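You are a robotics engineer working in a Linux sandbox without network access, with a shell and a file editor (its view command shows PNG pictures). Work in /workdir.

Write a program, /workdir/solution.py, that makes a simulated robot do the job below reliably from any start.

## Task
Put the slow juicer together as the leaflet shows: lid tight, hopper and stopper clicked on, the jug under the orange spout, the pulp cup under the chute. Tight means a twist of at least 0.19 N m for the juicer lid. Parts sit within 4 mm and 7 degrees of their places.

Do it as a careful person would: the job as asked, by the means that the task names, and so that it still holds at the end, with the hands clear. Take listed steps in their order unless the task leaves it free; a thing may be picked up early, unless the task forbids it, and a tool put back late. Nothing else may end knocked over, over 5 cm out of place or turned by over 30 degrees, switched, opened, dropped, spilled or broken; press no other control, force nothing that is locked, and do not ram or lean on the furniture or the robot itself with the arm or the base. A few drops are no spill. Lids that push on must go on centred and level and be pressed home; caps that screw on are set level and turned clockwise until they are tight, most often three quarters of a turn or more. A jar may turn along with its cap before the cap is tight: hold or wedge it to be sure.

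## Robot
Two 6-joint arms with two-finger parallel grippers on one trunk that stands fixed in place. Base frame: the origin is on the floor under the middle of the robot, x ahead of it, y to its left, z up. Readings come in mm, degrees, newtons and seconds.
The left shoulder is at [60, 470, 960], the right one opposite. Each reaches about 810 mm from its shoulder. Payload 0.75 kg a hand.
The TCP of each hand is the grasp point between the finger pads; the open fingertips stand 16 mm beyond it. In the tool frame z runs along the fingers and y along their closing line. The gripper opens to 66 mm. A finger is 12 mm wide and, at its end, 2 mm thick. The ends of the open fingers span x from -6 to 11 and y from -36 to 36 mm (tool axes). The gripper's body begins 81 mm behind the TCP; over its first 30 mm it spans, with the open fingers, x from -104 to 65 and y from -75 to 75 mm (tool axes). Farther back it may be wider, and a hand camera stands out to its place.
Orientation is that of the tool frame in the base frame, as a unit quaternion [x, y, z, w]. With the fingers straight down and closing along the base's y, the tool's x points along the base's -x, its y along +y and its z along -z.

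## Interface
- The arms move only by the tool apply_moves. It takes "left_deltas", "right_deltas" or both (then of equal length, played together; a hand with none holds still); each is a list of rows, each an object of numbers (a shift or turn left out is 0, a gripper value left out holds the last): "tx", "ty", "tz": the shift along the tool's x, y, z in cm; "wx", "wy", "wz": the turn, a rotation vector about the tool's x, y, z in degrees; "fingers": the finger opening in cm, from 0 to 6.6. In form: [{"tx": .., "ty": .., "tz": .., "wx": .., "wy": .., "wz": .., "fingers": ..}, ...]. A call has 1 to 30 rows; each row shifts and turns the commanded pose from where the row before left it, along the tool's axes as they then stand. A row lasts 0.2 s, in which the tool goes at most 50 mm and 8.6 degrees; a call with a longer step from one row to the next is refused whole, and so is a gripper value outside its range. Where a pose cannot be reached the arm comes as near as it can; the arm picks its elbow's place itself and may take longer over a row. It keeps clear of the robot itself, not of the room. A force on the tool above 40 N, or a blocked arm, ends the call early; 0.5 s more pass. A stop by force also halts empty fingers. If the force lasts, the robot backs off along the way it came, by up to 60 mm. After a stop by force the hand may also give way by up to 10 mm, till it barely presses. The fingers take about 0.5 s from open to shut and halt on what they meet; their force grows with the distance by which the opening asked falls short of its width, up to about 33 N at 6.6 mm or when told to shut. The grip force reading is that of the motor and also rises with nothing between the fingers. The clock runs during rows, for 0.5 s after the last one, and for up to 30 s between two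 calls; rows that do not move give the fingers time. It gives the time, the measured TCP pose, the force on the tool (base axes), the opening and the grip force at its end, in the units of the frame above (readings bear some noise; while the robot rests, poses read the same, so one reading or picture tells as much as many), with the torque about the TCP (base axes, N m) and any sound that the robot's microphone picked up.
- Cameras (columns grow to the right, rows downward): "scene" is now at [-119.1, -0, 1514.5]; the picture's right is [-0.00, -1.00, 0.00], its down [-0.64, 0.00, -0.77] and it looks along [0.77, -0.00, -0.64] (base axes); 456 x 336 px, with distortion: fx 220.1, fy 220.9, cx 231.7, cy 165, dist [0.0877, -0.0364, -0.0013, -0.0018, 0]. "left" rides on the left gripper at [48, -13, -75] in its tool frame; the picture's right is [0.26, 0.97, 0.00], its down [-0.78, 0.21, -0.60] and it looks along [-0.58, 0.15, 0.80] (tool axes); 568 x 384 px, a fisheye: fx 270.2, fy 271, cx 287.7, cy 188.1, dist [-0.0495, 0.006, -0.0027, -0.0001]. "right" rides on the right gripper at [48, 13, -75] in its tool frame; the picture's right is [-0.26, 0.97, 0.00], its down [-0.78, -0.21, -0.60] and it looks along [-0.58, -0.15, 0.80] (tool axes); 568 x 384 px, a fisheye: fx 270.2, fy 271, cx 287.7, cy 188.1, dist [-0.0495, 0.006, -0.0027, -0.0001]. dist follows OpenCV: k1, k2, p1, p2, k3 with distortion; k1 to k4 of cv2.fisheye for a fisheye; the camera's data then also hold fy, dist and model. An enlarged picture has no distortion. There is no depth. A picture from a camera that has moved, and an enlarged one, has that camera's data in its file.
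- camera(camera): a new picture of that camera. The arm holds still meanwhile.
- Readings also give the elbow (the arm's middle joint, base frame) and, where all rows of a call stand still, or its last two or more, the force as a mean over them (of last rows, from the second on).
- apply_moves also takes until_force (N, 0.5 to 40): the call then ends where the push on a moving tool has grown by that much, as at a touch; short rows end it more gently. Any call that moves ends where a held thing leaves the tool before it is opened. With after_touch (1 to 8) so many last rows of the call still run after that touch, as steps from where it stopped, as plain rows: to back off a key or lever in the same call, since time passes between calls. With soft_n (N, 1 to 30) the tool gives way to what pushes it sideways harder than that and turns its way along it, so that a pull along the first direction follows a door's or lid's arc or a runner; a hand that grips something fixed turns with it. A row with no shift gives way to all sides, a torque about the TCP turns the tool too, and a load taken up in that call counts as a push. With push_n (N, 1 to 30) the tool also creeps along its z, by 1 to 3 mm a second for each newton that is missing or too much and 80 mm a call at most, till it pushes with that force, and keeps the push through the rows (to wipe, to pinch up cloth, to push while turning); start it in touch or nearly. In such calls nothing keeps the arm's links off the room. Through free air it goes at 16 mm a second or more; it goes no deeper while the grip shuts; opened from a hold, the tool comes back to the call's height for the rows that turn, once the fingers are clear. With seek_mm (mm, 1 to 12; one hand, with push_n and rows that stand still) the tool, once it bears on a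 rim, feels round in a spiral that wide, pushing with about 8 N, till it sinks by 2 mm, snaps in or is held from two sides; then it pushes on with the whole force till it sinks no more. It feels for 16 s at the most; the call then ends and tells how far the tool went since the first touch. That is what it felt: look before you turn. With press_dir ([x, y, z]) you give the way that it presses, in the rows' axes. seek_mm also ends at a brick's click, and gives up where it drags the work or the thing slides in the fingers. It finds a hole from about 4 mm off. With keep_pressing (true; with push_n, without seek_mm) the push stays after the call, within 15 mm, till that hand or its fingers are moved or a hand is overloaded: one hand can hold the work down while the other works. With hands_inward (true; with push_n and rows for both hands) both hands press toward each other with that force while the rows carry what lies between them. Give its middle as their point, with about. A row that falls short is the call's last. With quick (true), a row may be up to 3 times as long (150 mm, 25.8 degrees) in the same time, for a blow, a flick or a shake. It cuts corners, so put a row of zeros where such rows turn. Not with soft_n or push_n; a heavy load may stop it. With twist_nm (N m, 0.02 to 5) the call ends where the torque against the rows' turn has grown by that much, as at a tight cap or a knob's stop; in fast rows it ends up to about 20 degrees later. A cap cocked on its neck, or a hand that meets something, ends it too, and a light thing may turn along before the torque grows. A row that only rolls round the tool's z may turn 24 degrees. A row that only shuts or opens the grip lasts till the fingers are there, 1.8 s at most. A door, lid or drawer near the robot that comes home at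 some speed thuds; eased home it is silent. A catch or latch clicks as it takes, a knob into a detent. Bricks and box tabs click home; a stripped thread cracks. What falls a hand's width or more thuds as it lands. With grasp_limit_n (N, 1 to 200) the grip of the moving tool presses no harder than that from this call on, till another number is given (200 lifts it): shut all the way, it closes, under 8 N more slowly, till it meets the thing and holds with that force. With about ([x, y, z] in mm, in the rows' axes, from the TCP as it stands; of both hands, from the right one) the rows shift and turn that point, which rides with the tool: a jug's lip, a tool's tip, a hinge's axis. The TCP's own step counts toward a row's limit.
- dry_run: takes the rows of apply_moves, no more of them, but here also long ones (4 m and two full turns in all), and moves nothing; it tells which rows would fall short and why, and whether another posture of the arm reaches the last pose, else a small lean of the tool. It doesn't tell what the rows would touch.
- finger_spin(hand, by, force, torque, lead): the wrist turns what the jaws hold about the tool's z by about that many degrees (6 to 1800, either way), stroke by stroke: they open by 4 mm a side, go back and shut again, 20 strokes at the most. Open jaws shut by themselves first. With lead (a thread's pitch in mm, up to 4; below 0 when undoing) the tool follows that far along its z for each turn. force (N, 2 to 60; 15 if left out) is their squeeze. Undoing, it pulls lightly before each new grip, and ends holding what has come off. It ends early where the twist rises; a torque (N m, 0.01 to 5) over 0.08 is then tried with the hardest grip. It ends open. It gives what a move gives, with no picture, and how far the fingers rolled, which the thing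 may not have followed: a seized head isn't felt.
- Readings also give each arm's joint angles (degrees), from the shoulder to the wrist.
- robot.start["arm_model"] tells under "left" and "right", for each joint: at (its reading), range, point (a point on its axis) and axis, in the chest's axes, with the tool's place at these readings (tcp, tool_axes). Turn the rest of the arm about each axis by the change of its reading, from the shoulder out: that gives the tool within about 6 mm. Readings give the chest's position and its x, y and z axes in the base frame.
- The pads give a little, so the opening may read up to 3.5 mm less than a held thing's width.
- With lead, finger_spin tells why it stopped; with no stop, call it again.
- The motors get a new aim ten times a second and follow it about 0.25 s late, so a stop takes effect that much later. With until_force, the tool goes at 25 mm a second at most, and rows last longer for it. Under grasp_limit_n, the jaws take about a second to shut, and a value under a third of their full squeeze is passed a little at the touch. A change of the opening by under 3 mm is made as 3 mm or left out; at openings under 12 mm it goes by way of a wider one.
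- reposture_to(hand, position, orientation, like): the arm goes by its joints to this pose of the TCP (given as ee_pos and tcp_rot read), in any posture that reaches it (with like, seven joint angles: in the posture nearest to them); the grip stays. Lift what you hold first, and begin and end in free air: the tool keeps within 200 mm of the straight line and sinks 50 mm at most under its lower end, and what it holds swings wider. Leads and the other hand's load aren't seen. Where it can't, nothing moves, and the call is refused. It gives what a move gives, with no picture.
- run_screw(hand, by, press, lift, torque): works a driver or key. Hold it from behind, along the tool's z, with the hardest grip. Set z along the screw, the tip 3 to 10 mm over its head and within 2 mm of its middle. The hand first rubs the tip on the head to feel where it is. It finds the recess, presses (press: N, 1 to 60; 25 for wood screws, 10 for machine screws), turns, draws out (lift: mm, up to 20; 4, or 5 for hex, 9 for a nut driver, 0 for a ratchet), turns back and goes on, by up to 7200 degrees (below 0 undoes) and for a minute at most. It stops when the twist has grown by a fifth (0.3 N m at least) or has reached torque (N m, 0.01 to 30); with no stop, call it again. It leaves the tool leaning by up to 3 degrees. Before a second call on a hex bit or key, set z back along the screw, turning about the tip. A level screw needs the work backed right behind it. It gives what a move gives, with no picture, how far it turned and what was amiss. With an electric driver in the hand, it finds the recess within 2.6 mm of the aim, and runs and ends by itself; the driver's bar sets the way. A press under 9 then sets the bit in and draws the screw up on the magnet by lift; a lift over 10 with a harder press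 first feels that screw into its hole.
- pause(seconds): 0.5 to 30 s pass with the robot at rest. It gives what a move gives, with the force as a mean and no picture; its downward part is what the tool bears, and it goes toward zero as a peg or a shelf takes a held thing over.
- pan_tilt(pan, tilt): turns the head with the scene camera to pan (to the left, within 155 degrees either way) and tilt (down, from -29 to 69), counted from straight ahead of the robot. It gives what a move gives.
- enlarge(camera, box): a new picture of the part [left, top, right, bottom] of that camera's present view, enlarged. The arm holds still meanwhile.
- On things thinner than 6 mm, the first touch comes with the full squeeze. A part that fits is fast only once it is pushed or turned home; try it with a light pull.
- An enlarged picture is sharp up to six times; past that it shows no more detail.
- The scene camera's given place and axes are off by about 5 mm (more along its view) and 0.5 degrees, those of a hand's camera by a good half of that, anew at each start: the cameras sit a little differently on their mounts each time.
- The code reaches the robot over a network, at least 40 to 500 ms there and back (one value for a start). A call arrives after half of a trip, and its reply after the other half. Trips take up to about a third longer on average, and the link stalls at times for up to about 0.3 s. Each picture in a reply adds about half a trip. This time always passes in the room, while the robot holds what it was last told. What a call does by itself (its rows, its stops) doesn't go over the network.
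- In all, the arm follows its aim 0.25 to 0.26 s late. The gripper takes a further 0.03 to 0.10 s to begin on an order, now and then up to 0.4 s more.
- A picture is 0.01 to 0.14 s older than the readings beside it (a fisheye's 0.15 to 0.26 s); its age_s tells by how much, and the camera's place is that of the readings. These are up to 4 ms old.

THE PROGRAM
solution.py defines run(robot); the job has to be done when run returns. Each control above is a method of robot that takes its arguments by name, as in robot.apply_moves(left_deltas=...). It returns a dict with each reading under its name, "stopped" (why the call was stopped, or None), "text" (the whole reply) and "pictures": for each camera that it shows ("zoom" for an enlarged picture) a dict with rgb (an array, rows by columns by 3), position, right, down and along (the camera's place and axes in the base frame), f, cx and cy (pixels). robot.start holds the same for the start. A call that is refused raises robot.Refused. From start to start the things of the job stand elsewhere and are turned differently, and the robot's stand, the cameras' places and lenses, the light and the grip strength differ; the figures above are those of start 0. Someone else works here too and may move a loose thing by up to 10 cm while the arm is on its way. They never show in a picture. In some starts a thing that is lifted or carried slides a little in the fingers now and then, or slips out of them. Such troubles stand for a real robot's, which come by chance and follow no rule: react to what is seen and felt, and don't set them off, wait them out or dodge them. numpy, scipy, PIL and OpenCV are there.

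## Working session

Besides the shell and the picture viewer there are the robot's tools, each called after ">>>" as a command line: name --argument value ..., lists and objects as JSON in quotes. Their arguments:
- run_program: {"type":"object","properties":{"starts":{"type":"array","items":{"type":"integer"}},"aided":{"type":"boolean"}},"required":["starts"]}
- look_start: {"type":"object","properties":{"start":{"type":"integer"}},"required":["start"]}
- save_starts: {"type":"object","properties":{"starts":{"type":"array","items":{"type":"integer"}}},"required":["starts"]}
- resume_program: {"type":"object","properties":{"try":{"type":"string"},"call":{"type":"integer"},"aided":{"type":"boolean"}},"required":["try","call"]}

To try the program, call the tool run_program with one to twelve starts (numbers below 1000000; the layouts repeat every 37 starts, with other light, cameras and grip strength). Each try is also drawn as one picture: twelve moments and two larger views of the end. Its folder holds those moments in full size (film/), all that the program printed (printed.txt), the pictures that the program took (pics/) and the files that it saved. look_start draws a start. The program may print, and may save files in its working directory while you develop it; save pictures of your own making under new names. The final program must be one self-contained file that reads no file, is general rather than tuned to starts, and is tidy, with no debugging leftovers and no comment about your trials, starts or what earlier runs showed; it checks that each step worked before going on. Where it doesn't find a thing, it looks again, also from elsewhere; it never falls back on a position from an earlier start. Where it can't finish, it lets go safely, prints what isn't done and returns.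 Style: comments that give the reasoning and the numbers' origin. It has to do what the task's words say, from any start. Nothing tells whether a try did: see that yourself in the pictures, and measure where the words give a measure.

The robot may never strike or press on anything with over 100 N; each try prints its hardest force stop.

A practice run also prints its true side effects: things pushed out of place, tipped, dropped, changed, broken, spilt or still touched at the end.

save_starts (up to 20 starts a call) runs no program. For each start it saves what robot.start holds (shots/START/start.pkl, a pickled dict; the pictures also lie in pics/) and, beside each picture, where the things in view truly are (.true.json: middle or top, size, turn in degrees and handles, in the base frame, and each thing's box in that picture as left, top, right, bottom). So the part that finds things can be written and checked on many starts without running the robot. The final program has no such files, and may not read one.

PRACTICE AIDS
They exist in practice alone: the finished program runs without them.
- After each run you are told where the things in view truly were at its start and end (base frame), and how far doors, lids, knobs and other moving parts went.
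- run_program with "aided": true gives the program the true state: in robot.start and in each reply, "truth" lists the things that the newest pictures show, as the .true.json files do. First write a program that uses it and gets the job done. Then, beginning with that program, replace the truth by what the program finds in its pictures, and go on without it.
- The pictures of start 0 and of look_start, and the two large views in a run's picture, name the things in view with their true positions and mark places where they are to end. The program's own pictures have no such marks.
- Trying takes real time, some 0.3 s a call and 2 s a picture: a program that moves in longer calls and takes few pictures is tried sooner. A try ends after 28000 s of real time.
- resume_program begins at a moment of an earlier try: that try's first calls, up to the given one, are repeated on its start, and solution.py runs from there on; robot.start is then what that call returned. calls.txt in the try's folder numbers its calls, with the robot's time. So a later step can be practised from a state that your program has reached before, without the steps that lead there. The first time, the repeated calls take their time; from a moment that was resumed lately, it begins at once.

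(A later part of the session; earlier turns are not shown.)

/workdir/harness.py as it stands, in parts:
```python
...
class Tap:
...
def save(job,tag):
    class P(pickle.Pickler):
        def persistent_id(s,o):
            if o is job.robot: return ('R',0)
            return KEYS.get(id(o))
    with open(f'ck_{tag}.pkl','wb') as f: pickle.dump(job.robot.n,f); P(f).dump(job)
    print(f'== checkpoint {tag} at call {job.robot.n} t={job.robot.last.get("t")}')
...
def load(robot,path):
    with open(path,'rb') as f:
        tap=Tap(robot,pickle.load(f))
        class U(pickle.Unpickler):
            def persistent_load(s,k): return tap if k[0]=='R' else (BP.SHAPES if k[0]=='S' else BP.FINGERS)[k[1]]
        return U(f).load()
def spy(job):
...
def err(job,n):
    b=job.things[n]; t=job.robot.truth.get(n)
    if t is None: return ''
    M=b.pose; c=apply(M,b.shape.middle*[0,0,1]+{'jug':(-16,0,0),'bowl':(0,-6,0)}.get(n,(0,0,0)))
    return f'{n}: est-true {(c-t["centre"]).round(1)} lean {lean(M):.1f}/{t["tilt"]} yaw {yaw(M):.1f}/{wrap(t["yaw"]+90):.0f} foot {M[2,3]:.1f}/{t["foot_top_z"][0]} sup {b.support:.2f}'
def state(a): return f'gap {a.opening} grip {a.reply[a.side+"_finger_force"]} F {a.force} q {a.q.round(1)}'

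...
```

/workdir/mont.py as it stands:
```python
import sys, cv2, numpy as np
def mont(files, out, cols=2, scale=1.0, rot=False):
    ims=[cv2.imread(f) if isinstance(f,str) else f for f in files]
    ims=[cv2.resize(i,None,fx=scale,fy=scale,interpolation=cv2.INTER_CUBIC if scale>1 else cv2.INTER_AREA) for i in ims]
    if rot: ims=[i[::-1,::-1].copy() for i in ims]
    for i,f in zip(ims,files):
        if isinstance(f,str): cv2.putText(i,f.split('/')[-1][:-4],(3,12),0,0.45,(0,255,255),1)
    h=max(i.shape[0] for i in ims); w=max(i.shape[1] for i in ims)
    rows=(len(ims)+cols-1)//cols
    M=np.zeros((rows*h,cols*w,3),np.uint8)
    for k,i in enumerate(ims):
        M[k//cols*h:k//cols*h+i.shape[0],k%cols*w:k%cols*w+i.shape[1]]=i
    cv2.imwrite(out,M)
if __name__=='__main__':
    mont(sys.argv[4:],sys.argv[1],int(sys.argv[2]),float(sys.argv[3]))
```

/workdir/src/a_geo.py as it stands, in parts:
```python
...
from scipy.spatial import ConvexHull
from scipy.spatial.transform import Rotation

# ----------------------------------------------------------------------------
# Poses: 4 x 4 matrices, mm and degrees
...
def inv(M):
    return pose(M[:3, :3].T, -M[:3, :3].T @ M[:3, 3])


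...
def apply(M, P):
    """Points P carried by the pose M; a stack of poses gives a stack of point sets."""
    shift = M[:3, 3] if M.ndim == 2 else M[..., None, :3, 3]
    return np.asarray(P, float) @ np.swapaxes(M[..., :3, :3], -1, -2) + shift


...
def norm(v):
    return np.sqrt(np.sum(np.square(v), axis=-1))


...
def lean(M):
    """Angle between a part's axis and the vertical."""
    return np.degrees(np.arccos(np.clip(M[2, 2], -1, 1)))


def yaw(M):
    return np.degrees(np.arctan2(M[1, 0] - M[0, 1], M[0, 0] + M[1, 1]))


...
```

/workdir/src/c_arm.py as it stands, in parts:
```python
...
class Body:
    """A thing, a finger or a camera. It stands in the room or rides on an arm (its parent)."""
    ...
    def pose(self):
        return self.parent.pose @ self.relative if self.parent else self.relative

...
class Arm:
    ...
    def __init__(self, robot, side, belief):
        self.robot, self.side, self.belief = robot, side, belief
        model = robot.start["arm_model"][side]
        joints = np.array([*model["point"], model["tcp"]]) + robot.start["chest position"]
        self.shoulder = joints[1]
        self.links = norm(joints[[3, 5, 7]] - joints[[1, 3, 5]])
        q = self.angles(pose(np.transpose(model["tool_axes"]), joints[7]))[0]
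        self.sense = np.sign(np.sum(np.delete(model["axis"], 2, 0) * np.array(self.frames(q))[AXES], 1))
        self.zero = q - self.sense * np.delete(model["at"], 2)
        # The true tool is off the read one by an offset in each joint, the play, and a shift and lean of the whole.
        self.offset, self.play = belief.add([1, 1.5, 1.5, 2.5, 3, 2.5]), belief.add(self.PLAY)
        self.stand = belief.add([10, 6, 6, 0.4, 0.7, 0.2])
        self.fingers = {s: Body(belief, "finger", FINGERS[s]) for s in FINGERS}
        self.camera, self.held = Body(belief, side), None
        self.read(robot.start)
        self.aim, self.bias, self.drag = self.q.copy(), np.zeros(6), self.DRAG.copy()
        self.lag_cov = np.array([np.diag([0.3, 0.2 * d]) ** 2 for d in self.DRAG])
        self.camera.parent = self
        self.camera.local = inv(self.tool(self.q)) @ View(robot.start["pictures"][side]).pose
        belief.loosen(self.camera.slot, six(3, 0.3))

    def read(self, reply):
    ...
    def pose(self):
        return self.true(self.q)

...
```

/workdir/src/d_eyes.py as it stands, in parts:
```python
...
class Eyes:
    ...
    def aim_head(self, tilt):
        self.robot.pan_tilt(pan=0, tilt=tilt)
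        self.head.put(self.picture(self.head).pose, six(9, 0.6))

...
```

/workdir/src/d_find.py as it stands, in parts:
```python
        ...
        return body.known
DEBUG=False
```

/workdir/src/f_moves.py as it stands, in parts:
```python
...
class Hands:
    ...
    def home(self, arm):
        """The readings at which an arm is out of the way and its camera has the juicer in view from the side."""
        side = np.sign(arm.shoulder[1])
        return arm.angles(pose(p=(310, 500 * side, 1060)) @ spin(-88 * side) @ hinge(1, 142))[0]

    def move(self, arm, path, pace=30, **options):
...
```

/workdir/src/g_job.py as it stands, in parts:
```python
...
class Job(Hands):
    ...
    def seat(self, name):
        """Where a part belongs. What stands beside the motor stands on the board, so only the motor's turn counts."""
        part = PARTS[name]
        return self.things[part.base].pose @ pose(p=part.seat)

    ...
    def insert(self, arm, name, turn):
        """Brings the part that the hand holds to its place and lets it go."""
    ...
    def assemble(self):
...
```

```bash
cd /workdir; cat src/g_job.py; cat harness.py dbg.py
```

```text
from src.f_moves import *
# ----------------------------------------------------------------------------
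# The job
# ----------------------------------------------------------------------------

# How the two parts that click are pressed: the opening of the fingers, the point of the tool that bears, and the pitch.
# The shut tips bear on the stopper's cap. The open fingers wedge in the hopper's rim, so that it is pressed evenly.
PRESSES = {"stopper": (0, np.array([3.6, 0, 16]), 20), "hopper": (66, np.array([11, 0, -4.0]), 35)}


class Job(Hands):
    def __init__(self, robot):
        super().__init__(robot)
        self.fast = set()  # the parts that have clicked or are tight
        self.tries = dict.fromkeys(PARTS, 0)

    def seat(self, name):
        """Where a part belongs. What stands beside the motor stands on the board, so only the motor's turn counts."""
        part = PARTS[name]
        return self.things[part.base].pose @ pose(p=part.seat)

    def sits(self, name, above=0.0, within=2.5):
        """Whether the part is at its place, or up to so many mm above it. The job allows 4 mm and 7 degrees."""
        part, body = PARTS[name], self.things[name]
        if not (body.known and self.things[part.base].known):
            return False
        off = inv(self.seat(name)) @ body.pose
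        turned = abs(wrap(yaw(off), part.period)) if part.period and name != "cage" else 0
        return norm(off[:3, 3] - np.clip(off[2, 3], 0, above) * UP) < within and max(lean(off), turned) < 1.8 * within

    def placed(self, name):
        return self.sits(name, PARTS[name].proud, min(2.4 + 0.4 * self.tries[name], 3.6))

    def done(self, name):
        return self.placed(name) and (name in self.fast or not PARTS[name].proud)

    def idle(self, arm):
        return self.arms[arm is self.arms[0]]

    def shift(self, name, onward=None):
        """Moves a part to a free spot: out of the way, or to where one of the arms `onward` can take it to its place."""
        body, options = self.things[name], []
        keep_free = [(SHAPES[other], self.seat(other)) for other in ("cup", "jug") if other != name]
        near = (body.pose[:3, 3] + self.seat(name)[:3, 3]) / 2 if onward else body.pose[:3, 3]
        for spot in self.planner.spots(name, near, keep_free)[:60:2]:
            for turn in (0, 0.5) if PARTS[name].period else (1,):
                goal = spot @ spin(turn * yaw(body.pose))
                second = onward and self.planner.best(onward, name, goal, self.seat(name), True)
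                first = (second or not onward) and self.planner.best(self.arms, name, body.pose, goal, False)
                if first:
                    options.append((first.cost + (second.cost if onward else 0), first, goal))
            if len(options) > 5 or any(option[0] < 4 for option in options):
                break
        if not options:
            raise Trouble(f"there is no way to move the {name}")
        _, way, goal = min(options, key=lambda option: option[0])
        self.rest(self.idle(way.arm))
        self.pick(way.arm, name, way.grasp)
        self.set_down(way.arm, goal @ spin(way.turn))

    def in_the_way(self, name):
        """The loose parts that stand in this one's place."""
        P = apply(self.seat(name), SHAPES[name].skin(8))
        return [other for other, body in self.things.items() if other in PARTS and other != name and body.known
                and body.parent is None and not self.placed(other) and body.shape.dist(apply(inv(body.pose), P)).min() < 8]

    def steady_bowl(self):
        """The bowl only stands on the motor and tips when its spout is pressed, so the left hand holds its far rim."""
        arm, bowl = self.arms[0], self.things["bowl"]
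        way = self.planner.transfer(arm, "bowl", bowl.pose, bowl.pose, False,
                                    lambda holds: np.where(apply(holds, PAD[None])[..., 0, 1] > 45, 0, np.inf))
        if way is None:
            raise Trouble("the bowl cannot be held")
        self.take_hold(arm, "bowl", way.grasp)
        bowl.shake(six(0.7, 0.7))

    def insert(self, arm, name, turn):
        """Brings the part that the hand holds to its place and lets it go."""
        part, body = PARTS[name], self.things[name]

        def at(mm):
            return self.seat(name) @ pose(p=mm * UP) @ spin(turn) @ inv(body.relative)

        def foot():
            return body.relative[:3, 3]

        self.travel(arm, at(part.lead + 28))
        body.shake(six(1, 2), PAD)
        self.look(arm, body.pose[:3, 3], aside=True)
        end = part.drop or part.proud - 3
        for attempt in range(5):
            if body.support < FAINT or not self.things[part.base].known or self.in_the_way(name):
                raise Trouble(f"the {name} or its place is not as it was")
            self.enter(arm, at, foot, part.lead)
            height = self.lower(arm, at, foot(), end)
            if name == "auger":  # it stays on top of the six-sided shaft until its socket is turned to fit
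                sense = min((1, -1), key=lambda s: strain(arm.reading_for(self.seat(name) @ spin(turn + 65 * s)
                                                                         @ inv(body.relative))[0]))
                for _ in range(13):
                    if 5 < height < 30:
                        turn += 5 * sense
                        height = self.lower(arm, at, foot(), end)
            arm.relax()
            body.shake(six(1, 2), PAD)
            self.look(arm, body.pose[:3, 3], aside=True)
            if self.sits(name, part.drop + part.proud + 1, 3.5):
                break
        else:
            raise Trouble(f"the {name} does not go in")
        self.let_go(arm, part.width, UP)
        self.verify(arm, name)

    def verify(self, arm, name):
        """Looks whether a part that was let go is at its place; if so, it is reckoned as one with what carries it."""
        part, body = PARTS[name], self.things[name]
        rest = pose(p=part.seat + (name not in self.fast) * part.proud * UP)
        body.ride(self.things[part.base])
        body.local = shifted(body.local, (rest[2, 3] - body.local[2, 3]) * UP)
        body.shake([1, 1, 2, 2, 2, 1] if part.lead else six(0, 0))
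        self.look(arm, apply(body.pose, body.shape.middle), aside=True)
        if not self.placed(name) or body.support < FAINT:
            body.ride(None)
            raise Trouble(f"the {name} does not sit right")
        if part.lead:
            body.settle(rest @ spin(yaw(body.relative)), [0.6, 0.6, 0.5, 0.4, 0.4, 20])
        else:
            body.ride(None)

    def click(self, arm, name):
        """Presses a part that sits loosely, ever harder, until it is heard to snap home. That takes about 20 N."""
        body, (opening, point, pitch) = self.things[name], PRESSES[name]

        def at(mm):
            top = apply(body.pose, body.shape.box[1] * UP) + mm * UP
            heading = np.degrees(np.arctan2(*(top - arm.shoulder)[1::-1]))
            return pose(p=top) @ spin(heading) @ hinge(1, 180 - pitch) @ pose(p=-point)

        arm.grip(opening)
        self.travel(arm, at(35))
        self.look(arm, body.pose[:3, 3], aside=True)
        self.enter(arm, at, lambda: point, 1)
        for force in (3, 8, 13, 18, 23, 28, 33):
            cut = arm.press(at(max(-arm.miss(at(0), point)[2], -3)), point, -force * UP)
            if "snap" in arm.reply["text"]:
                self.fast.add(name)
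            if cut or name in self.fast or norm(arm.miss(at(0), point)[:3]) > 7:
                break
        self.move(arm, arm.line(at(40)), 10)
        self.verify(arm, name)
        if name not in self.fast:
            raise Trouble(f"the {name} did not click")

    def tighten(self):
        """Turns the lid clockwise, stroke by stroke, until it has twice stopped the hand."""
        lid = self.things["lid"]
        (_, hold, swing), arm = min(((self.planner.stroke(arm), arm) for arm in self.arms), key=lambda o: o[0][0])
        if hold is None:
            raise Trouble("the lid cannot be turned")
        heading, stops, turned = yaw(lid.pose), 0, 0

        def at(angle, mm=0.0):
            return pose(p=lid.pose[:3, 3] + mm * UP) @ spin(heading - angle) @ hold

        self.rest(self.idle(arm))
        arm.grip(66)
        self.travel(arm, at(0, HOVER))
        self.look(arm, lid.pose[:3, 3], aside=True)
        self.move(arm, arm.line(at(0)), 12)
        while stops < 2 and turned < 480:
            self.look(arm, lid.pose[:3, 3], aside=True)
            self.move(arm, [arm.steer(at(0), PAD, [0, 1, 3, 4, 5])], 8)
            arm.grip(0, 6, grasp_limit_n=14)
            for angle in np.arange(15, swing + 1, 15):
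                cut = arm.run(arm.line(at(angle, -angle / 45)), 15, touching=True, twist_nm=0.26)
                turned += 15
                if DEBUG: print('   turn',turned,cut,arm.miss(at(angle),PAD),arm.reply[arm.side+'_torque'])
                if cut or norm(arm.miss(at(angle), PAD)[:2]) > 5:
                    break
            arm.relax()
            arm.grip(66, 3, grasp_limit_n=200)
            lid.local = shifted(lid.relative, -min(angle / 45, max(lid.relative[2, 3] - PARTS["lid"].seat[2], 0)) * UP)
            self.belief.x[lid.slot] = 0
            lid.shake([0.5, 0.5, 1.5, 0.3, 0.3, 0])
            self.things["bowl"].shake([0.4, 0.4, 0.1, 0.2, 0.2, 1.5])
            self.move(arm, arm.line(*[at(a) for a in np.arange(angle - 15, -1, -15)]), 30)
            stops += bool(cut) and self.sits("lid")
        self.move(arm, arm.line(at(0, HOVER)), 12)
        if stops:
            self.fast.add("lid")
        self.verify(arm, "lid")
        if not stops:
            raise Trouble("the lid does not get tight")

    def fit(self, name):
        """Does what is still to do of one step of the leaflet."""
        body, (left, right) = self.things[name], self.arms
        arms, way = [right] if name == "stopper" else self.arms, None
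        if not self.placed(name):
            self.fast.discard(name)
            for other in self.in_the_way(name):
                self.shift(other)
            way = self.planner.best(arms, name, body.pose, self.seat(name), True)
            if way is None or way.cost > 25:
                self.shift(name, arms)
                way = body.known and self.planner.best(arms, name, body.pose, self.seat(name), True)
            if not way:
                raise Trouble(f"there is no way to bring the {name} to its place")
            self.rest(self.idle(way.arm))
            self.pick(way.arm, name, way.grasp)
        if name == "stopper":
            self.steady_bowl()
        if way:
            self.insert(way.arm, name, way.turn)
        if name == "stopper":
            self.click(right, name)
            self.let_go(left, PARTS["bowl"].width, UP)
        elif name == "hopper":
            arm = min(self.arms, key=lambda arm: norm(arm.shoulder - body.pose[:3, 3]))
            self.rest(self.idle(arm))
            self.click(arm, name)
        elif name == "lid":
            self.tighten()

    def recover(self):
        """Empties both hands without dropping anything, and draws them back."""
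        for arm in sorted(self.arms, key=lambda arm: not arm.held):
            try:
                if arm.held:
                    self.set_down(arm, arm.taken_from)
                elif np.abs(arm.q - self.home(arm)).max() > 3:
                    self.let_go(arm, arm.opening, UP)
            except Trouble as trouble:
                print(f"While clearing the hands: {trouble}.")

    def next_step(self):
        return next((name for name in PARTS if not self.done(name) and self.tries[name] < 5), None)

    def assemble(self):
        for arm in self.arms:  # they start high above everything
            self.move(arm, [self.home(arm)], 40)
        self.eyes.aim_head(55)
        checked = False
        for _ in range(60):
            try:
                if self.missing() or not (self.next_step() or checked):
                    self.survey()
                    checked = True
                name = self.next_step()
                if name is None:
                    break
                self.tries[name] += 1
                if not (self.things[name].known and self.things[PARTS[name].base].known):
                    raise Trouble(f"the {name} is not to be found")
                checked = False
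                self.fit(name)
            except (Trouble, self.robot.Refused) as trouble:
                print(f"Trying again: {trouble}.")
                self.recover()
        for arm in self.arms:
            self.rest(arm)
        undone = [name for name in PARTS if not self.done(name)]
        print("Not done: " + ", ".join(undone) + "." if undone else "The juicer is put together.")


def run(robot):
    Job(robot).assemble()
"""Practice only: call counting, checkpoints, overlays, truth."""
import sys, io, os
sys.path.insert(0,'/workdir')
from dbg import *
import src.b_parts as BP
KEYS={**{id(s):('S',n) for n,s in BP.SHAPES.items()},**{id(s):('F',n) for n,s in BP.FINGERS.items()}}
STD=('t:','chest','head','left joints','right joints')+tuple(h+'_'+k for h in('left','right') for k in('ee_pos','tcp_rot','wrist_force','mean force','torque','finger_gap','finger_force','joint angles','elbow'))
class Tap:
    def __init__(s,robot,n=0):
        s.robot,s.n,s.start,s.Refused=robot,n,robot.start,robot.Refused
        s.truth=truths(robot.start.get('truth')); s.last=robot.start; s.verbose=False; s.log=[]
    def __getattr__(s,name):
        def call(**kw):
            s.n+=1; r=getattr(s.robot,name)(**kw)
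            s.truth.update(truths(r.get('truth')))
            if 't' in r and 'left_ee_pos' in r: s.last=r
            extra=[l for l in r['text'].split('\n') if l and not l.startswith(STD)]
            if name not in('camera','enlarge') and (extra or r['stopped']): print(f'   [{s.n}] {name}',r['stopped'],extra)
            return r
        return call
def save(job,tag):
    class P(pickle.Pickler):
        def persistent_id(s,o):
            if o is job.robot: return ('R',0)
            return KEYS.get(id(o))
    with open(f'ck_{tag}.pkl','wb') as f: pickle.dump(job.robot.n,f); P(f).dump(job)
    print(f'== checkpoint {tag} at call {job.robot.n} t={job.robot.last.get("t")}')
def keep(job,views):
    class P(pickle.Pickler):
        def persistent_id(s,o):
            if o is job.robot: return ('R',0)
            if isinstance(o,View): 
                return ('V',{**o.lens,'rgb':np.uint8(np.round(o.lens['rgb']))},o.pose,o.on_camera,o.camera.name if o.camera else None) if o in views else ('V',{**o.lens,'rgb':np.zeros_like(o.lens['rgb'][...,:1],shape=(1,1,3)),'size':o.size},o.pose,o.on_camera,o.camera.name if o.camera else None)
            return KEYS.get(id(o))
    with open(f'look{job.robot.n:04d}.pkl','wb') as f: P(f).dump((job,views,job.robot.truth))
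def fetch(path):
    made=[]
    class U(pickle.Unpickler):
        def persistent_load(s,k):
            if k[0]=='V':
                v=View(k[1]); v.pose,v.on_camera=k[2],k[3]; v.size=k[1].get('size',v.size); made.append((v,k[4])); return v
            return None if k[0]=='R' else (BP.SHAPES if k[0]=='S' else BP.FINGERS)[k[1]]
    job,views,truth=U(open(path,'rb')).load()
    cams={'scene':job.eyes.head,**{a.side:a.camera for a in job.arms}}
    for v,c in made: v.camera=cams.get(c)
    class R: pass
    job.robot=R(); job.robot.truth=truth
    return job,views
def load(robot,path):
    with open(path,'rb') as f:
        tap=Tap(robot,pickle.load(f))
        class U(pickle.Unpickler):
            def persistent_load(s,k): return tap if k[0]=='R' else (BP.SHAPES if k[0]=='S' else BP.FINGERS)[k[1]]
        return U(f).load()
def spy(job):
    "save an overlay of every registration"
    import src.d_eyes as DE
    if hasattr(DE.Eyes,'plain'): return
    DE.Eyes.plain=DE.Eyes.register
    def register(self,views,only=None):
        if only: return self.plain(views,only)
        if os.environ.get('KEEP','1')=='1': keep(job,views)
        out=self.plain(views)
        ims=[overlay(self,v,1.0) for v in views]
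        mont(ims,f'v{self.robot.n:04d}.jpg',min(len(ims),3))
        return out
    DE.Eyes.register=register
def from_truth(job):
    T=job.robot.truth
    for n,b in job.things.items():
        if n in T: b.put(truepose(T[n]),[.7,.7,.2,.1,.1,.5] if n in('motor','board') else [2,2,.3,.3,.3,2])
def err(job,n):
    b=job.things[n]; t=job.robot.truth.get(n)
    if t is None: return ''
    M=b.pose; c=apply(M,b.shape.middle*[0,0,1]+{'jug':(-16,0,0),'bowl':(0,-6,0)}.get(n,(0,0,0)))
    return f'{n}: est-true {(c-t["centre"]).round(1)} lean {lean(M):.1f}/{t["tilt"]} yaw {yaw(M):.1f}/{wrap(t["yaw"]+90):.0f} foot {M[2,3]:.1f}/{t["foot_top_z"][0]} sup {b.support:.2f}'
def state(a): return f'gap {a.opening} grip {a.reply[a.side+"_finger_force"]} F {a.force} q {a.q.round(1)}'

def watch_runs():
    "log every arm.run for the friction statistics"
    import src.c_arm as CA
    if hasattr(CA.Arm,'plain'): return
    CA.Arm.plain=CA.Arm.run
    def run(self,path,*a,**k):
        q0,w0=self.q.copy(),self.aim.copy(); out=self.plain(path,*a,**k)
        with open('runs.txt','a') as f: print(self.robot.n,self.side,int(k.get('touching',False)),*np.r_[q0,w0,path[-1],self.q,self.bias,self.drag].round(3),file=f)
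        return out
    CA.Arm.run=run
watch_runs()
def watch_sends():
    import src.c_arm as CA
    if hasattr(CA.Arm,'plainsend'): return
    CA.Arm.plainsend=CA.Arm.send
    def send(self,rows,**k):
        out=self.plainsend(rows,**k)
        with open('sends.txt','a') as f: print(self.robot.n,int(self.side=='left'),int(self.held is not None),len(rows),*np.r_[self.aim,self.q,self.force,self.reply[self.side+'_torque'],self.reply[self.side+'_joint angles']].round(3),file=f)
        return out
    CA.Arm.send=send
watch_sends()
from src.d_eyes import *
import pickle,time
from mont import mont
np.set_printoptions(precision=2,suppress=True,linewidth=200)
def truepose(t):
    n=t['name'].split()[-1]
    M=pose(rot([0,0,t['yaw']+90]),t['centre'])
    M=M@pose(p=(*dict(jug=(16,0),bowl=(0,6)).get(n,(0,0)),0)); M[2,3]=t['foot_top_z'][0]
    return M
def truths(T): return {t['name'].split()[-1]:t for t in T or [] if 'foot_top_z' in t}
def overlay(eyes,view,scale=1.5,flip=None,gamma=0.75):
    rgb=(255*(view.lens['rgb']/255.)**gamma).astype(np.uint8)
    im=cv2.resize(np.ascontiguousarray(rgb[:,:,::-1]),None,fx=scale,fy=scale,interpolation=cv2.INTER_CUBIC)
    for v,b,X,N in eyes.sights([view]):
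        M=b.pose; X=apply(M,X); hit=edge_pull(view,X,N@M[:3,:3].T,X[0],2.5)[2]
        for (u,w),h in zip((view.project(X)+0.5)*scale-0.5,hit):
            cv2.circle(im,(int(round(u*16)),int(round(w*16))),15,(0,255,0) if h>0.3 else (0,0,255),-1,cv2.LINE_AA,4)
    return im[::-1,::-1].copy() if (view.camera.name!='scene' if flip is None else flip) else im
```

```bash
cd /workdir; python3 - <<'E'
import re
s=open('src/g_job.py').read()
s=s.replace('''    def assemble(self):
        for arm in self.arms:  # they start high above everything
            self.move(arm, [self.home(arm)], 40)
        self.eyes.aim_head(55)
        checked = False
''','''    def assemble(self):
        for arm in self.arms:  # they start high above everything
            self.move(arm, [self.home(arm)], 40)
        self.eyes.aim_head(55)
        self.work()

    def work(self):
        checked = False
''')
s=s.replace("if DEBUG: print('   turn'","LOG('   turn'")
open('src/g_job.py','w').write(s)
s=open('src/d_find.py').read()
s=s.replace("if DEBUG: print(","LOG2(").replace("DEBUG=False\n","").replace("DEBUG=False","")
open('src/d_find.py','w').write(s)
s=open('src/a_geo.py').read()
s=s.replace("from scipy.spatial.transform import Rotation\n","from scipy.spatial.transform import Rotation\nfrom src.z_log import LOG, LOG2\n")
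open('src/a_geo.py','w').write(s)
s=open('src/c_arm.py').read()
s=s.replace("self.camera, self.held = Body(belief, side), None","self.camera, self.held, self.taken_from = Body(belief, side), None, None")
open('src/c_arm.py','w').write(s)
E
cat > src/z_log.py <<'E'
import os
STATE={'file':None,'depth':0,'n':lambda:0,'two':bool(os.environ.get('D'))}
def LOG(*a):
    if STATE['file']:
        with open(STATE['file'],'a') as f: print(f"[{STATE['n']():4d}]"+' '*STATE['depth'],*a,file=f)
    else: print(*a)
def LOG2(*a):
    if STATE['two']: LOG(*a)
E
cat > trace.py <<'E'
"""Practice only: logs the steps of a job to log.txt and saves checkpoints."""
import functools, traceback
from harness import *
import src.z_log as Z, src.g_job as G, src.f_moves as F, src.d_find as DF, src.e_plan as EP
def short(a):
    if isinstance(a,G.Arm): return a.side
    if isinstance(a,np.ndarray): return str((a[:3,3] if a.shape==(4,4) else a).round(0)) if a.size<17 else '..'
    if callable(a): return ''
    if isinstance(a,list): return '['+','.join(map(short,a))+']'
    if isinstance(a,float): return f'{a:.1f}'
    return str(a)
def hook(cls,name,after=None,quiet=False):
    f=getattr(cls,name)
    @functools.wraps(f)
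    def g(self,*a,**k):
        if not quiet: LOG(name,*map(short,a),k or '')
        Z.STATE['depth']+=1
        try: out=f(self,*a,**k)
        except Exception as e:
            if not getattr(e,'told',0): e.told=1; LOG('!!',repr(e))
            raise
        finally: Z.STATE['depth']-=1
        if after: after(self,out,*a)
        return out
    setattr(cls,name,g)
def off(J,n):
    p=PARTS[n]
    if not (J.things[n].known and J.things[p.base].known): return '?'
    o=inv(J.seat(n))@J.things[n].pose
    s=f'off {o[:3,3].round(1)} lean {lean(o):.1f} yaw {yaw(o):.0f} sup {J.things[n].support:.2f}/{J.things[p.base].support:.2f}'
    T=J.robot.truth
    if n in T and 'motor' in T:
        t=T[n]; s+=f' | true c-motor {(np.array(t["centre"])-T["motor"]["centre"]).round(1)[:2]} foot {t["foot_top_z"][0]} tilt {t["tilt"]}'
    return s
def trace(J,pics=True,keep_=False):
    Z.STATE.update(file='log.txt',n=lambda:J.robot.n)
    os.environ['KEEP']='1' if keep_ else '0'
    if pics: spy(J)
    def surveyed(J,out):
        for n,b in J.things.items(): LOG('  ',(err(J,n) or f'{n} {b.pose[:3,3].round()} lean {lean(b.pose):.0f} sup {b.support:.2f}') if b.known else n+' MISSING')
    def looked(J,out,arm,*a):
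        cur=getattr(J,'cur',None)
        if arm.held: cur=arm.held.name
        if cur and J.things[cur].known: LOG('  look',cur,off(J,cur) if norm((J.things[cur].pose-J.seat(cur))[:2,3])<20 else err(J,cur) or f'sup {J.things[cur].support:.2f}')
        else: LOG('  look',cur)
    hook(G.Job,'survey',surveyed); hook(G.Job,'look',looked,True)
    for n in 'shift steady_bowl insert verify click tighten recover pick enter let_go set_down'.split(): hook(G.Job,n)
    hook(G.Job,'take_hold',lambda J,o,arm,*a:LOG('  held',state(arm)),True)
    hook(G.Job,'lower',lambda J,o,arm,*a:LOG('  lowered to',round(o,1),'of',a[-1],'F',arm.force),True)
    hook(G.Job,'check',lambda J,o,*a:o and LOG('  GONE',[(b.name,round(b.support,2)) for b in o]),True)
    hook(EP.Planner,'best',lambda P,o,*a:LOG('  plan',a[1],o and f'{o.arm.side} cost {o.cost:.1f} turn {o.turn} pad {apply(o.grasp,PAD).round()} lean {180-lean(o.grasp):.0f}'),True)
    hook(DF.Search,'find',lambda S,o,n:len(S.views)==2 and LOG('  refind',n,o),True)
    fit=G.Job.fit
    def fit2(J,name):
        J.cur=name; J.tries[name]-=1; save(J,f'{J.robot.n:04d}_{name}'); J.tries[name]+=1
        LOG('== FIT',name,'t',J.robot.last.get('t'),'cpu',round(time.process_time()),time.strftime('%H:%M:%S')); 
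        if name==getattr(G,'STOP',None): raise SystemExit
        fit(J,name)
    G.Job.fit=fit2
def main(robot,resume=None,stop=None,**k):
    G.STOP=stop
    J=load(robot,resume) if resume else G.Job(Tap(robot))
    trace(J,**k)
    try: J.work() if resume else J.assemble()
    except SystemExit: pass
    except Exception:
        LOG(traceback.format_exc()); print(traceback.format_exc()[-900:])
    LOG('END t',J.robot.last.get('t'),'cpu',round(time.process_time()),time.strftime('%H:%M:%S'))
E
python3 - <<'E'
s=open('/workdir/harness.py').read()
s=s.replace("(extra or r['stopped']): print(f'   [{s.n}] {name}',r['stopped'],extra)","(extra or r['stopped']): LOG(f'   >> {name}',r['stopped'],extra)")
s=s.replace("    print(f'== checkpoint {tag} at call {job.robot.n} t={job.robot.last.get(\"t\")}')\n","")
open('/workdir/harness.py','w').write(s)
E
cat > solution.py <<'E'
import os, sys
os.environ['OMP_NUM_THREADS']=os.environ['OPENBLAS_NUM_THREADS']='1'
sys.path.insert(0,'/workdir')
from trace_job import main
def run(robot):
    main(robot)
E
mv trace.py trace_job.py; python3 -c "import trace_job"; grep -n "DEBUG" -r src tmp/find.py; df -h /workdir | tail -1; du -sh runs
```

```text
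tmp/find.py:4:DF.DEBUG=os.environ.get('D')=='1'
/dev/vda        252G  3.7G   78G   5% /
1.7G	runsgrep: src/__pycache__/d_find.cpython-313.pyc: binary file matches
```

>>> run_program --starts '[1]' --aided true

```text
start 1: the program ran to its end; ended at 34 s after 16 calls; force stops 0; side effects: none; picture: runs/031_start1/film.png
truly, at the start (base frame, mm): juice jug middle [420.0, -268.0, 803.0], turned -113.0 degrees; froth sieve middle [424.0, -51.0, 772.0], turned 87.0 degrees; pulp cup middle [391.0, 450.0, 807.0], turned -90.0 degrees; juicer bowl middle [604.0, 119.0, 796.0], turned -90.0 degrees; wiper cage middle [604.0, 315.0, 788.0], turned -90.0 degrees; juicer strainer middle [604.0, 455.0, 791.0], turned -90.0 degrees; juicer auger middle [486.0, 490.0, 794.0], turned 32.0 degrees; juicer pusher middle [402.0, 366.0, 807.0], turned 73.0 degrees; spout stopper middle [376.0, 533.0, 759.0], turned 28.0 degrees; juicer lid middle [604.0, -95.0, 794.0], turned -90.0 degrees; juicer hopper middle [569.0, -258.0, 782.0], turned 144.0 degrees; juicer motor middle [421.0, 120.0, 838.0], turned -90.0 degrees; long bamboo board middle [506.0, 120.0, 751.0], turned -90.0 degrees
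truly, at the end (base frame, mm): juice jug middle [420.0, -268.0, 803.0], turned -113.0 degrees; froth sieve middle [424.0, -51.0, 772.0], turned 87.0 degrees; pulp cup middle [391.0, 450.0, 807.0], turned -90.0 degrees; juicer bowl middle [604.0, 119.0, 796.0], turned -90.0 degrees; wiper cage middle [604.0, 315.0, 788.0], turned -90.0 degrees; juicer strainer middle [604.0, 455.0, 791.0], turned -90.0 degrees; juicer auger middle [486.0, 490.0, 794.0], turned 32.0 degrees; juicer pusher middle [402.0, 366.0, 807.0], turned 73.0 degrees; spout stopper middle [376.0, 533.0, 759.0], turned 28.0 degrees; juicer lid middle [604.0, -95.0, 794.0], turned -90.0 degrees; juicer hopper middle [569.0, -258.0, 782.0], turned 144.0 degrees; juicer motor middle [421.0, 120.0, 838.0], turned -90.0 degrees
^^
  File "/workdir/src/g_job.py", line 242, in assemble
    self.work()
    ~~~~~~~~~^^
  File "/workdir/src/g_job.py", line 258, in work
    self.fit(name)
    ~~~~~~~~^^^^^^
  File "/workdir/trace_job.py", line 58, in fit2
    fit(J,name)
    ~~~^^^^^^^^
  File "/workdir/src/g_job.py", line 202, in fit
    way = self.planner.best(arms, name, body.pose, self.seat(name), True)
  File "/workdir/trace_job.py", line 23, in g
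    if after: after(self,out,*a)
              ~~~~~^^^^^^^^^^^^^
  File "/workdir/trace_job.py", line 51, in <lambda>
    hook(EP.Planner,'best',lambda P,o,*a:LOG('  plan',a[1],o and f'{o.arm.side} cost {o.cost:.1f} turn {o.turn} pad {apply(o.grasp,PAD).round()} lean {180-lean(o.grasp):.0f}'),True)
                                                                                                                                   ^^^
NameError: name 'PAD' is not defined
```

```bash
cd /workdir; sed -i 's/^from harness import \*/from harness import *\nfrom src.g_job import */' trace_job.py; cat > lint.py <<'E'
import sys,symtable,builtins,importlib
for m in sys.argv[1:] or ['src.'+x for x in 'a_geo b_parts c_arm d_eyes d_find e_plan f_moves g_job'.split()]+['trace_job']:
    mod=importlib.import_module(m); src=open(mod.__file__).read()
    def walk(t):
        for s in t.get_symbols():
            if s.is_global() and s.is_referenced() and not hasattr(mod,s.get_name()) and not hasattr(builtins,s.get_name()): print(m,t.get_name(),s.get_name())
        for c in t.get_children(): walk(c)
    walk(symtable.symtable(src,m,'exec'))
E
python3 lint.py; cat runs/031_start1/log.txt | head -30
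```

```text
src.b_parts top side
src.b_parts top x
src.b_parts top z
src.b_parts top y
[   4] survey 
[  16]    board: est-true [-12.2   2.7  -0. ] lean 0.0/0 yaw 0.2/0 foot 745.0/745.0 sup 0.66
[  16]    motor: est-true [-10.2   2.5   0.2] lean 0.2/0 yaw -0.5/0 foot 757.2/757.0 sup 0.83
[  16]    cup: est-true [-9.7  4.5 -0.1] lean 0.1/0 yaw 0.0/0 foot 756.9/757.0 sup 0.54
[  16]    jug: est-true [-9.4  1.3  0.1] lean 0.1/0 yaw -22.8/-23 foot 757.1/757.0 sup 0.67
[  16]    sieve: est-true [-10.7   1.9  -0.2] lean 0.0/0 yaw 0.0/177 foot 756.8/757.0 sup 0.85
[  16]    bowl: est-true [-10.3   2.9   0. ] lean 0.1/0 yaw 0.1/0 foot 757.0/757.0 sup 0.53
[  16]    stopper: est-true [-12.7   4.1   0.1] lean 0.0/0 yaw 0.0/118 foot 745.1/745.0 sup 0.77
[  16]    cage: est-true [-10.7   3.6   0.1] lean 0.1/0 yaw -179.6/0 foot 757.1/757.0 sup 0.74
[  16]    strainer: est-true [-10.4   4.3  -0. ] lean 0.0/0 yaw -0.0/0 foot 757.0/757.0 sup 0.61
[  16]    auger: est-true [-11.2   3.9   0.5] lean 0.0/0 yaw -0.0/122 foot 757.0/757.0 sup 0.59
[  16]    lid: est-true [-10.6   2.2   0. ] lean 0.1/0 yaw 0.0/0 foot 757.0/757.0 sup 0.57
[  16]    hopper: est-true [-10.4   1.7   0. ] lean 0.2/0 yaw -0.0/-126 foot 757.0/757.0 sup 0.72
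[  16]    pusher: est-true [-11.4   3.1   0.5] lean 0.1/0 yaw -0.0/163 foot 757.0/757.0 sup 0.86
[  16] == FIT cup t 33.3 cpu 13 21:36:45
[  16] Traceback (most recent call last):
  File "/workdir/trace_job.py", line 64, in main
    try: J.work() if resume else J.assemble()
                                 ~~~~~~~~~~^^
  File "/workdir/src/g_job.py", line 242, in assemble
    self.work()
    ~~~~~~~~~^^
  File "/workdir/src/g_job.py", line 258, in work
    self.fit(name)
    ~~~~~~~~^^^^^^
  File "/workdir/trace_job.py", line 58, in fit2
    fit(J,name)
    ~~~^^^^^^^^
  File "/workdir/src/g_job.py", line 202, in fit
    way = self.planner.best(arms, name, body.pose, self.seat(name), True)
```

>>> run_program --starts '[1]' --aided true

```text
start 1: the program ran to its end; ended at 1330 s after 778 calls; force stops 0; side effects: none; picture: runs/032_start1/film.png
truly, at the start (base frame, mm): juice jug middle [420.0, -268.0, 803.0], turned -113.0 degrees; froth sieve middle [424.0, -51.0, 772.0], turned 87.0 degrees; pulp cup middle [391.0, 450.0, 807.0], turned -90.0 degrees; juicer bowl middle [604.0, 119.0, 796.0], turned -90.0 degrees; wiper cage middle [604.0, 315.0, 788.0], turned -90.0 degrees; juicer strainer middle [604.0, 455.0, 791.0], turned -90.0 degrees; juicer auger middle [486.0, 490.0, 794.0], turned 32.0 degrees; juicer pusher middle [402.0, 366.0, 807.0], turned 73.0 degrees; spout stopper middle [376.0, 533.0, 759.0], turned 28.0 degrees; juicer lid middle [604.0, -95.0, 794.0], turned -90.0 degrees; juicer hopper middle [569.0, -258.0, 782.0], turned 144.0 degrees; juicer motor middle [421.0, 120.0, 838.0], turned -90.0 degrees; long bamboo board middle [506.0, 120.0, 751.0], turned -90.0 degrees
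truly, at the end (base frame, mm): juice jug middle [406.0, 8.0, 803.0], turned -90.0 degrees; froth sieve middle [422.0, 9.0, 844.0], turned 86.0 degrees; pulp cup middle [424.0, 229.0, 807.0], turned -103.0 degrees; juicer bowl middle [421.0, 114.0, 921.0], turned -93.0 degrees; wiper cage middle [422.0, 121.0, 921.0], turned -93.0 degrees; juicer strainer middle [421.0, 119.0, 924.0], turned -136.0 degrees; juicer pusher middle [422.0, 121.0, 1021.0], turned 55.0 degrees; spout stopper middle [376.0, 533.0, 759.0], turned 28.0 degrees; juicer lid middle [421.0, 120.0, 983.0], turned -37.0 degrees; juicer hopper middle [421.0, 120.0, 1031.0], turned -102.0 degrees
Trying again: there is no way to move the stopper.
Trying again: there is no way to move the stopper.
Trying again: there is no way to move the stopper.
Trying again: there is no way to move the stopper.
Trying again: there is no way to move the stopper.
Trying again: the right hand cannot reach.
While clearing the hands: the right hand cannot reach.
Not done: stopper.
```

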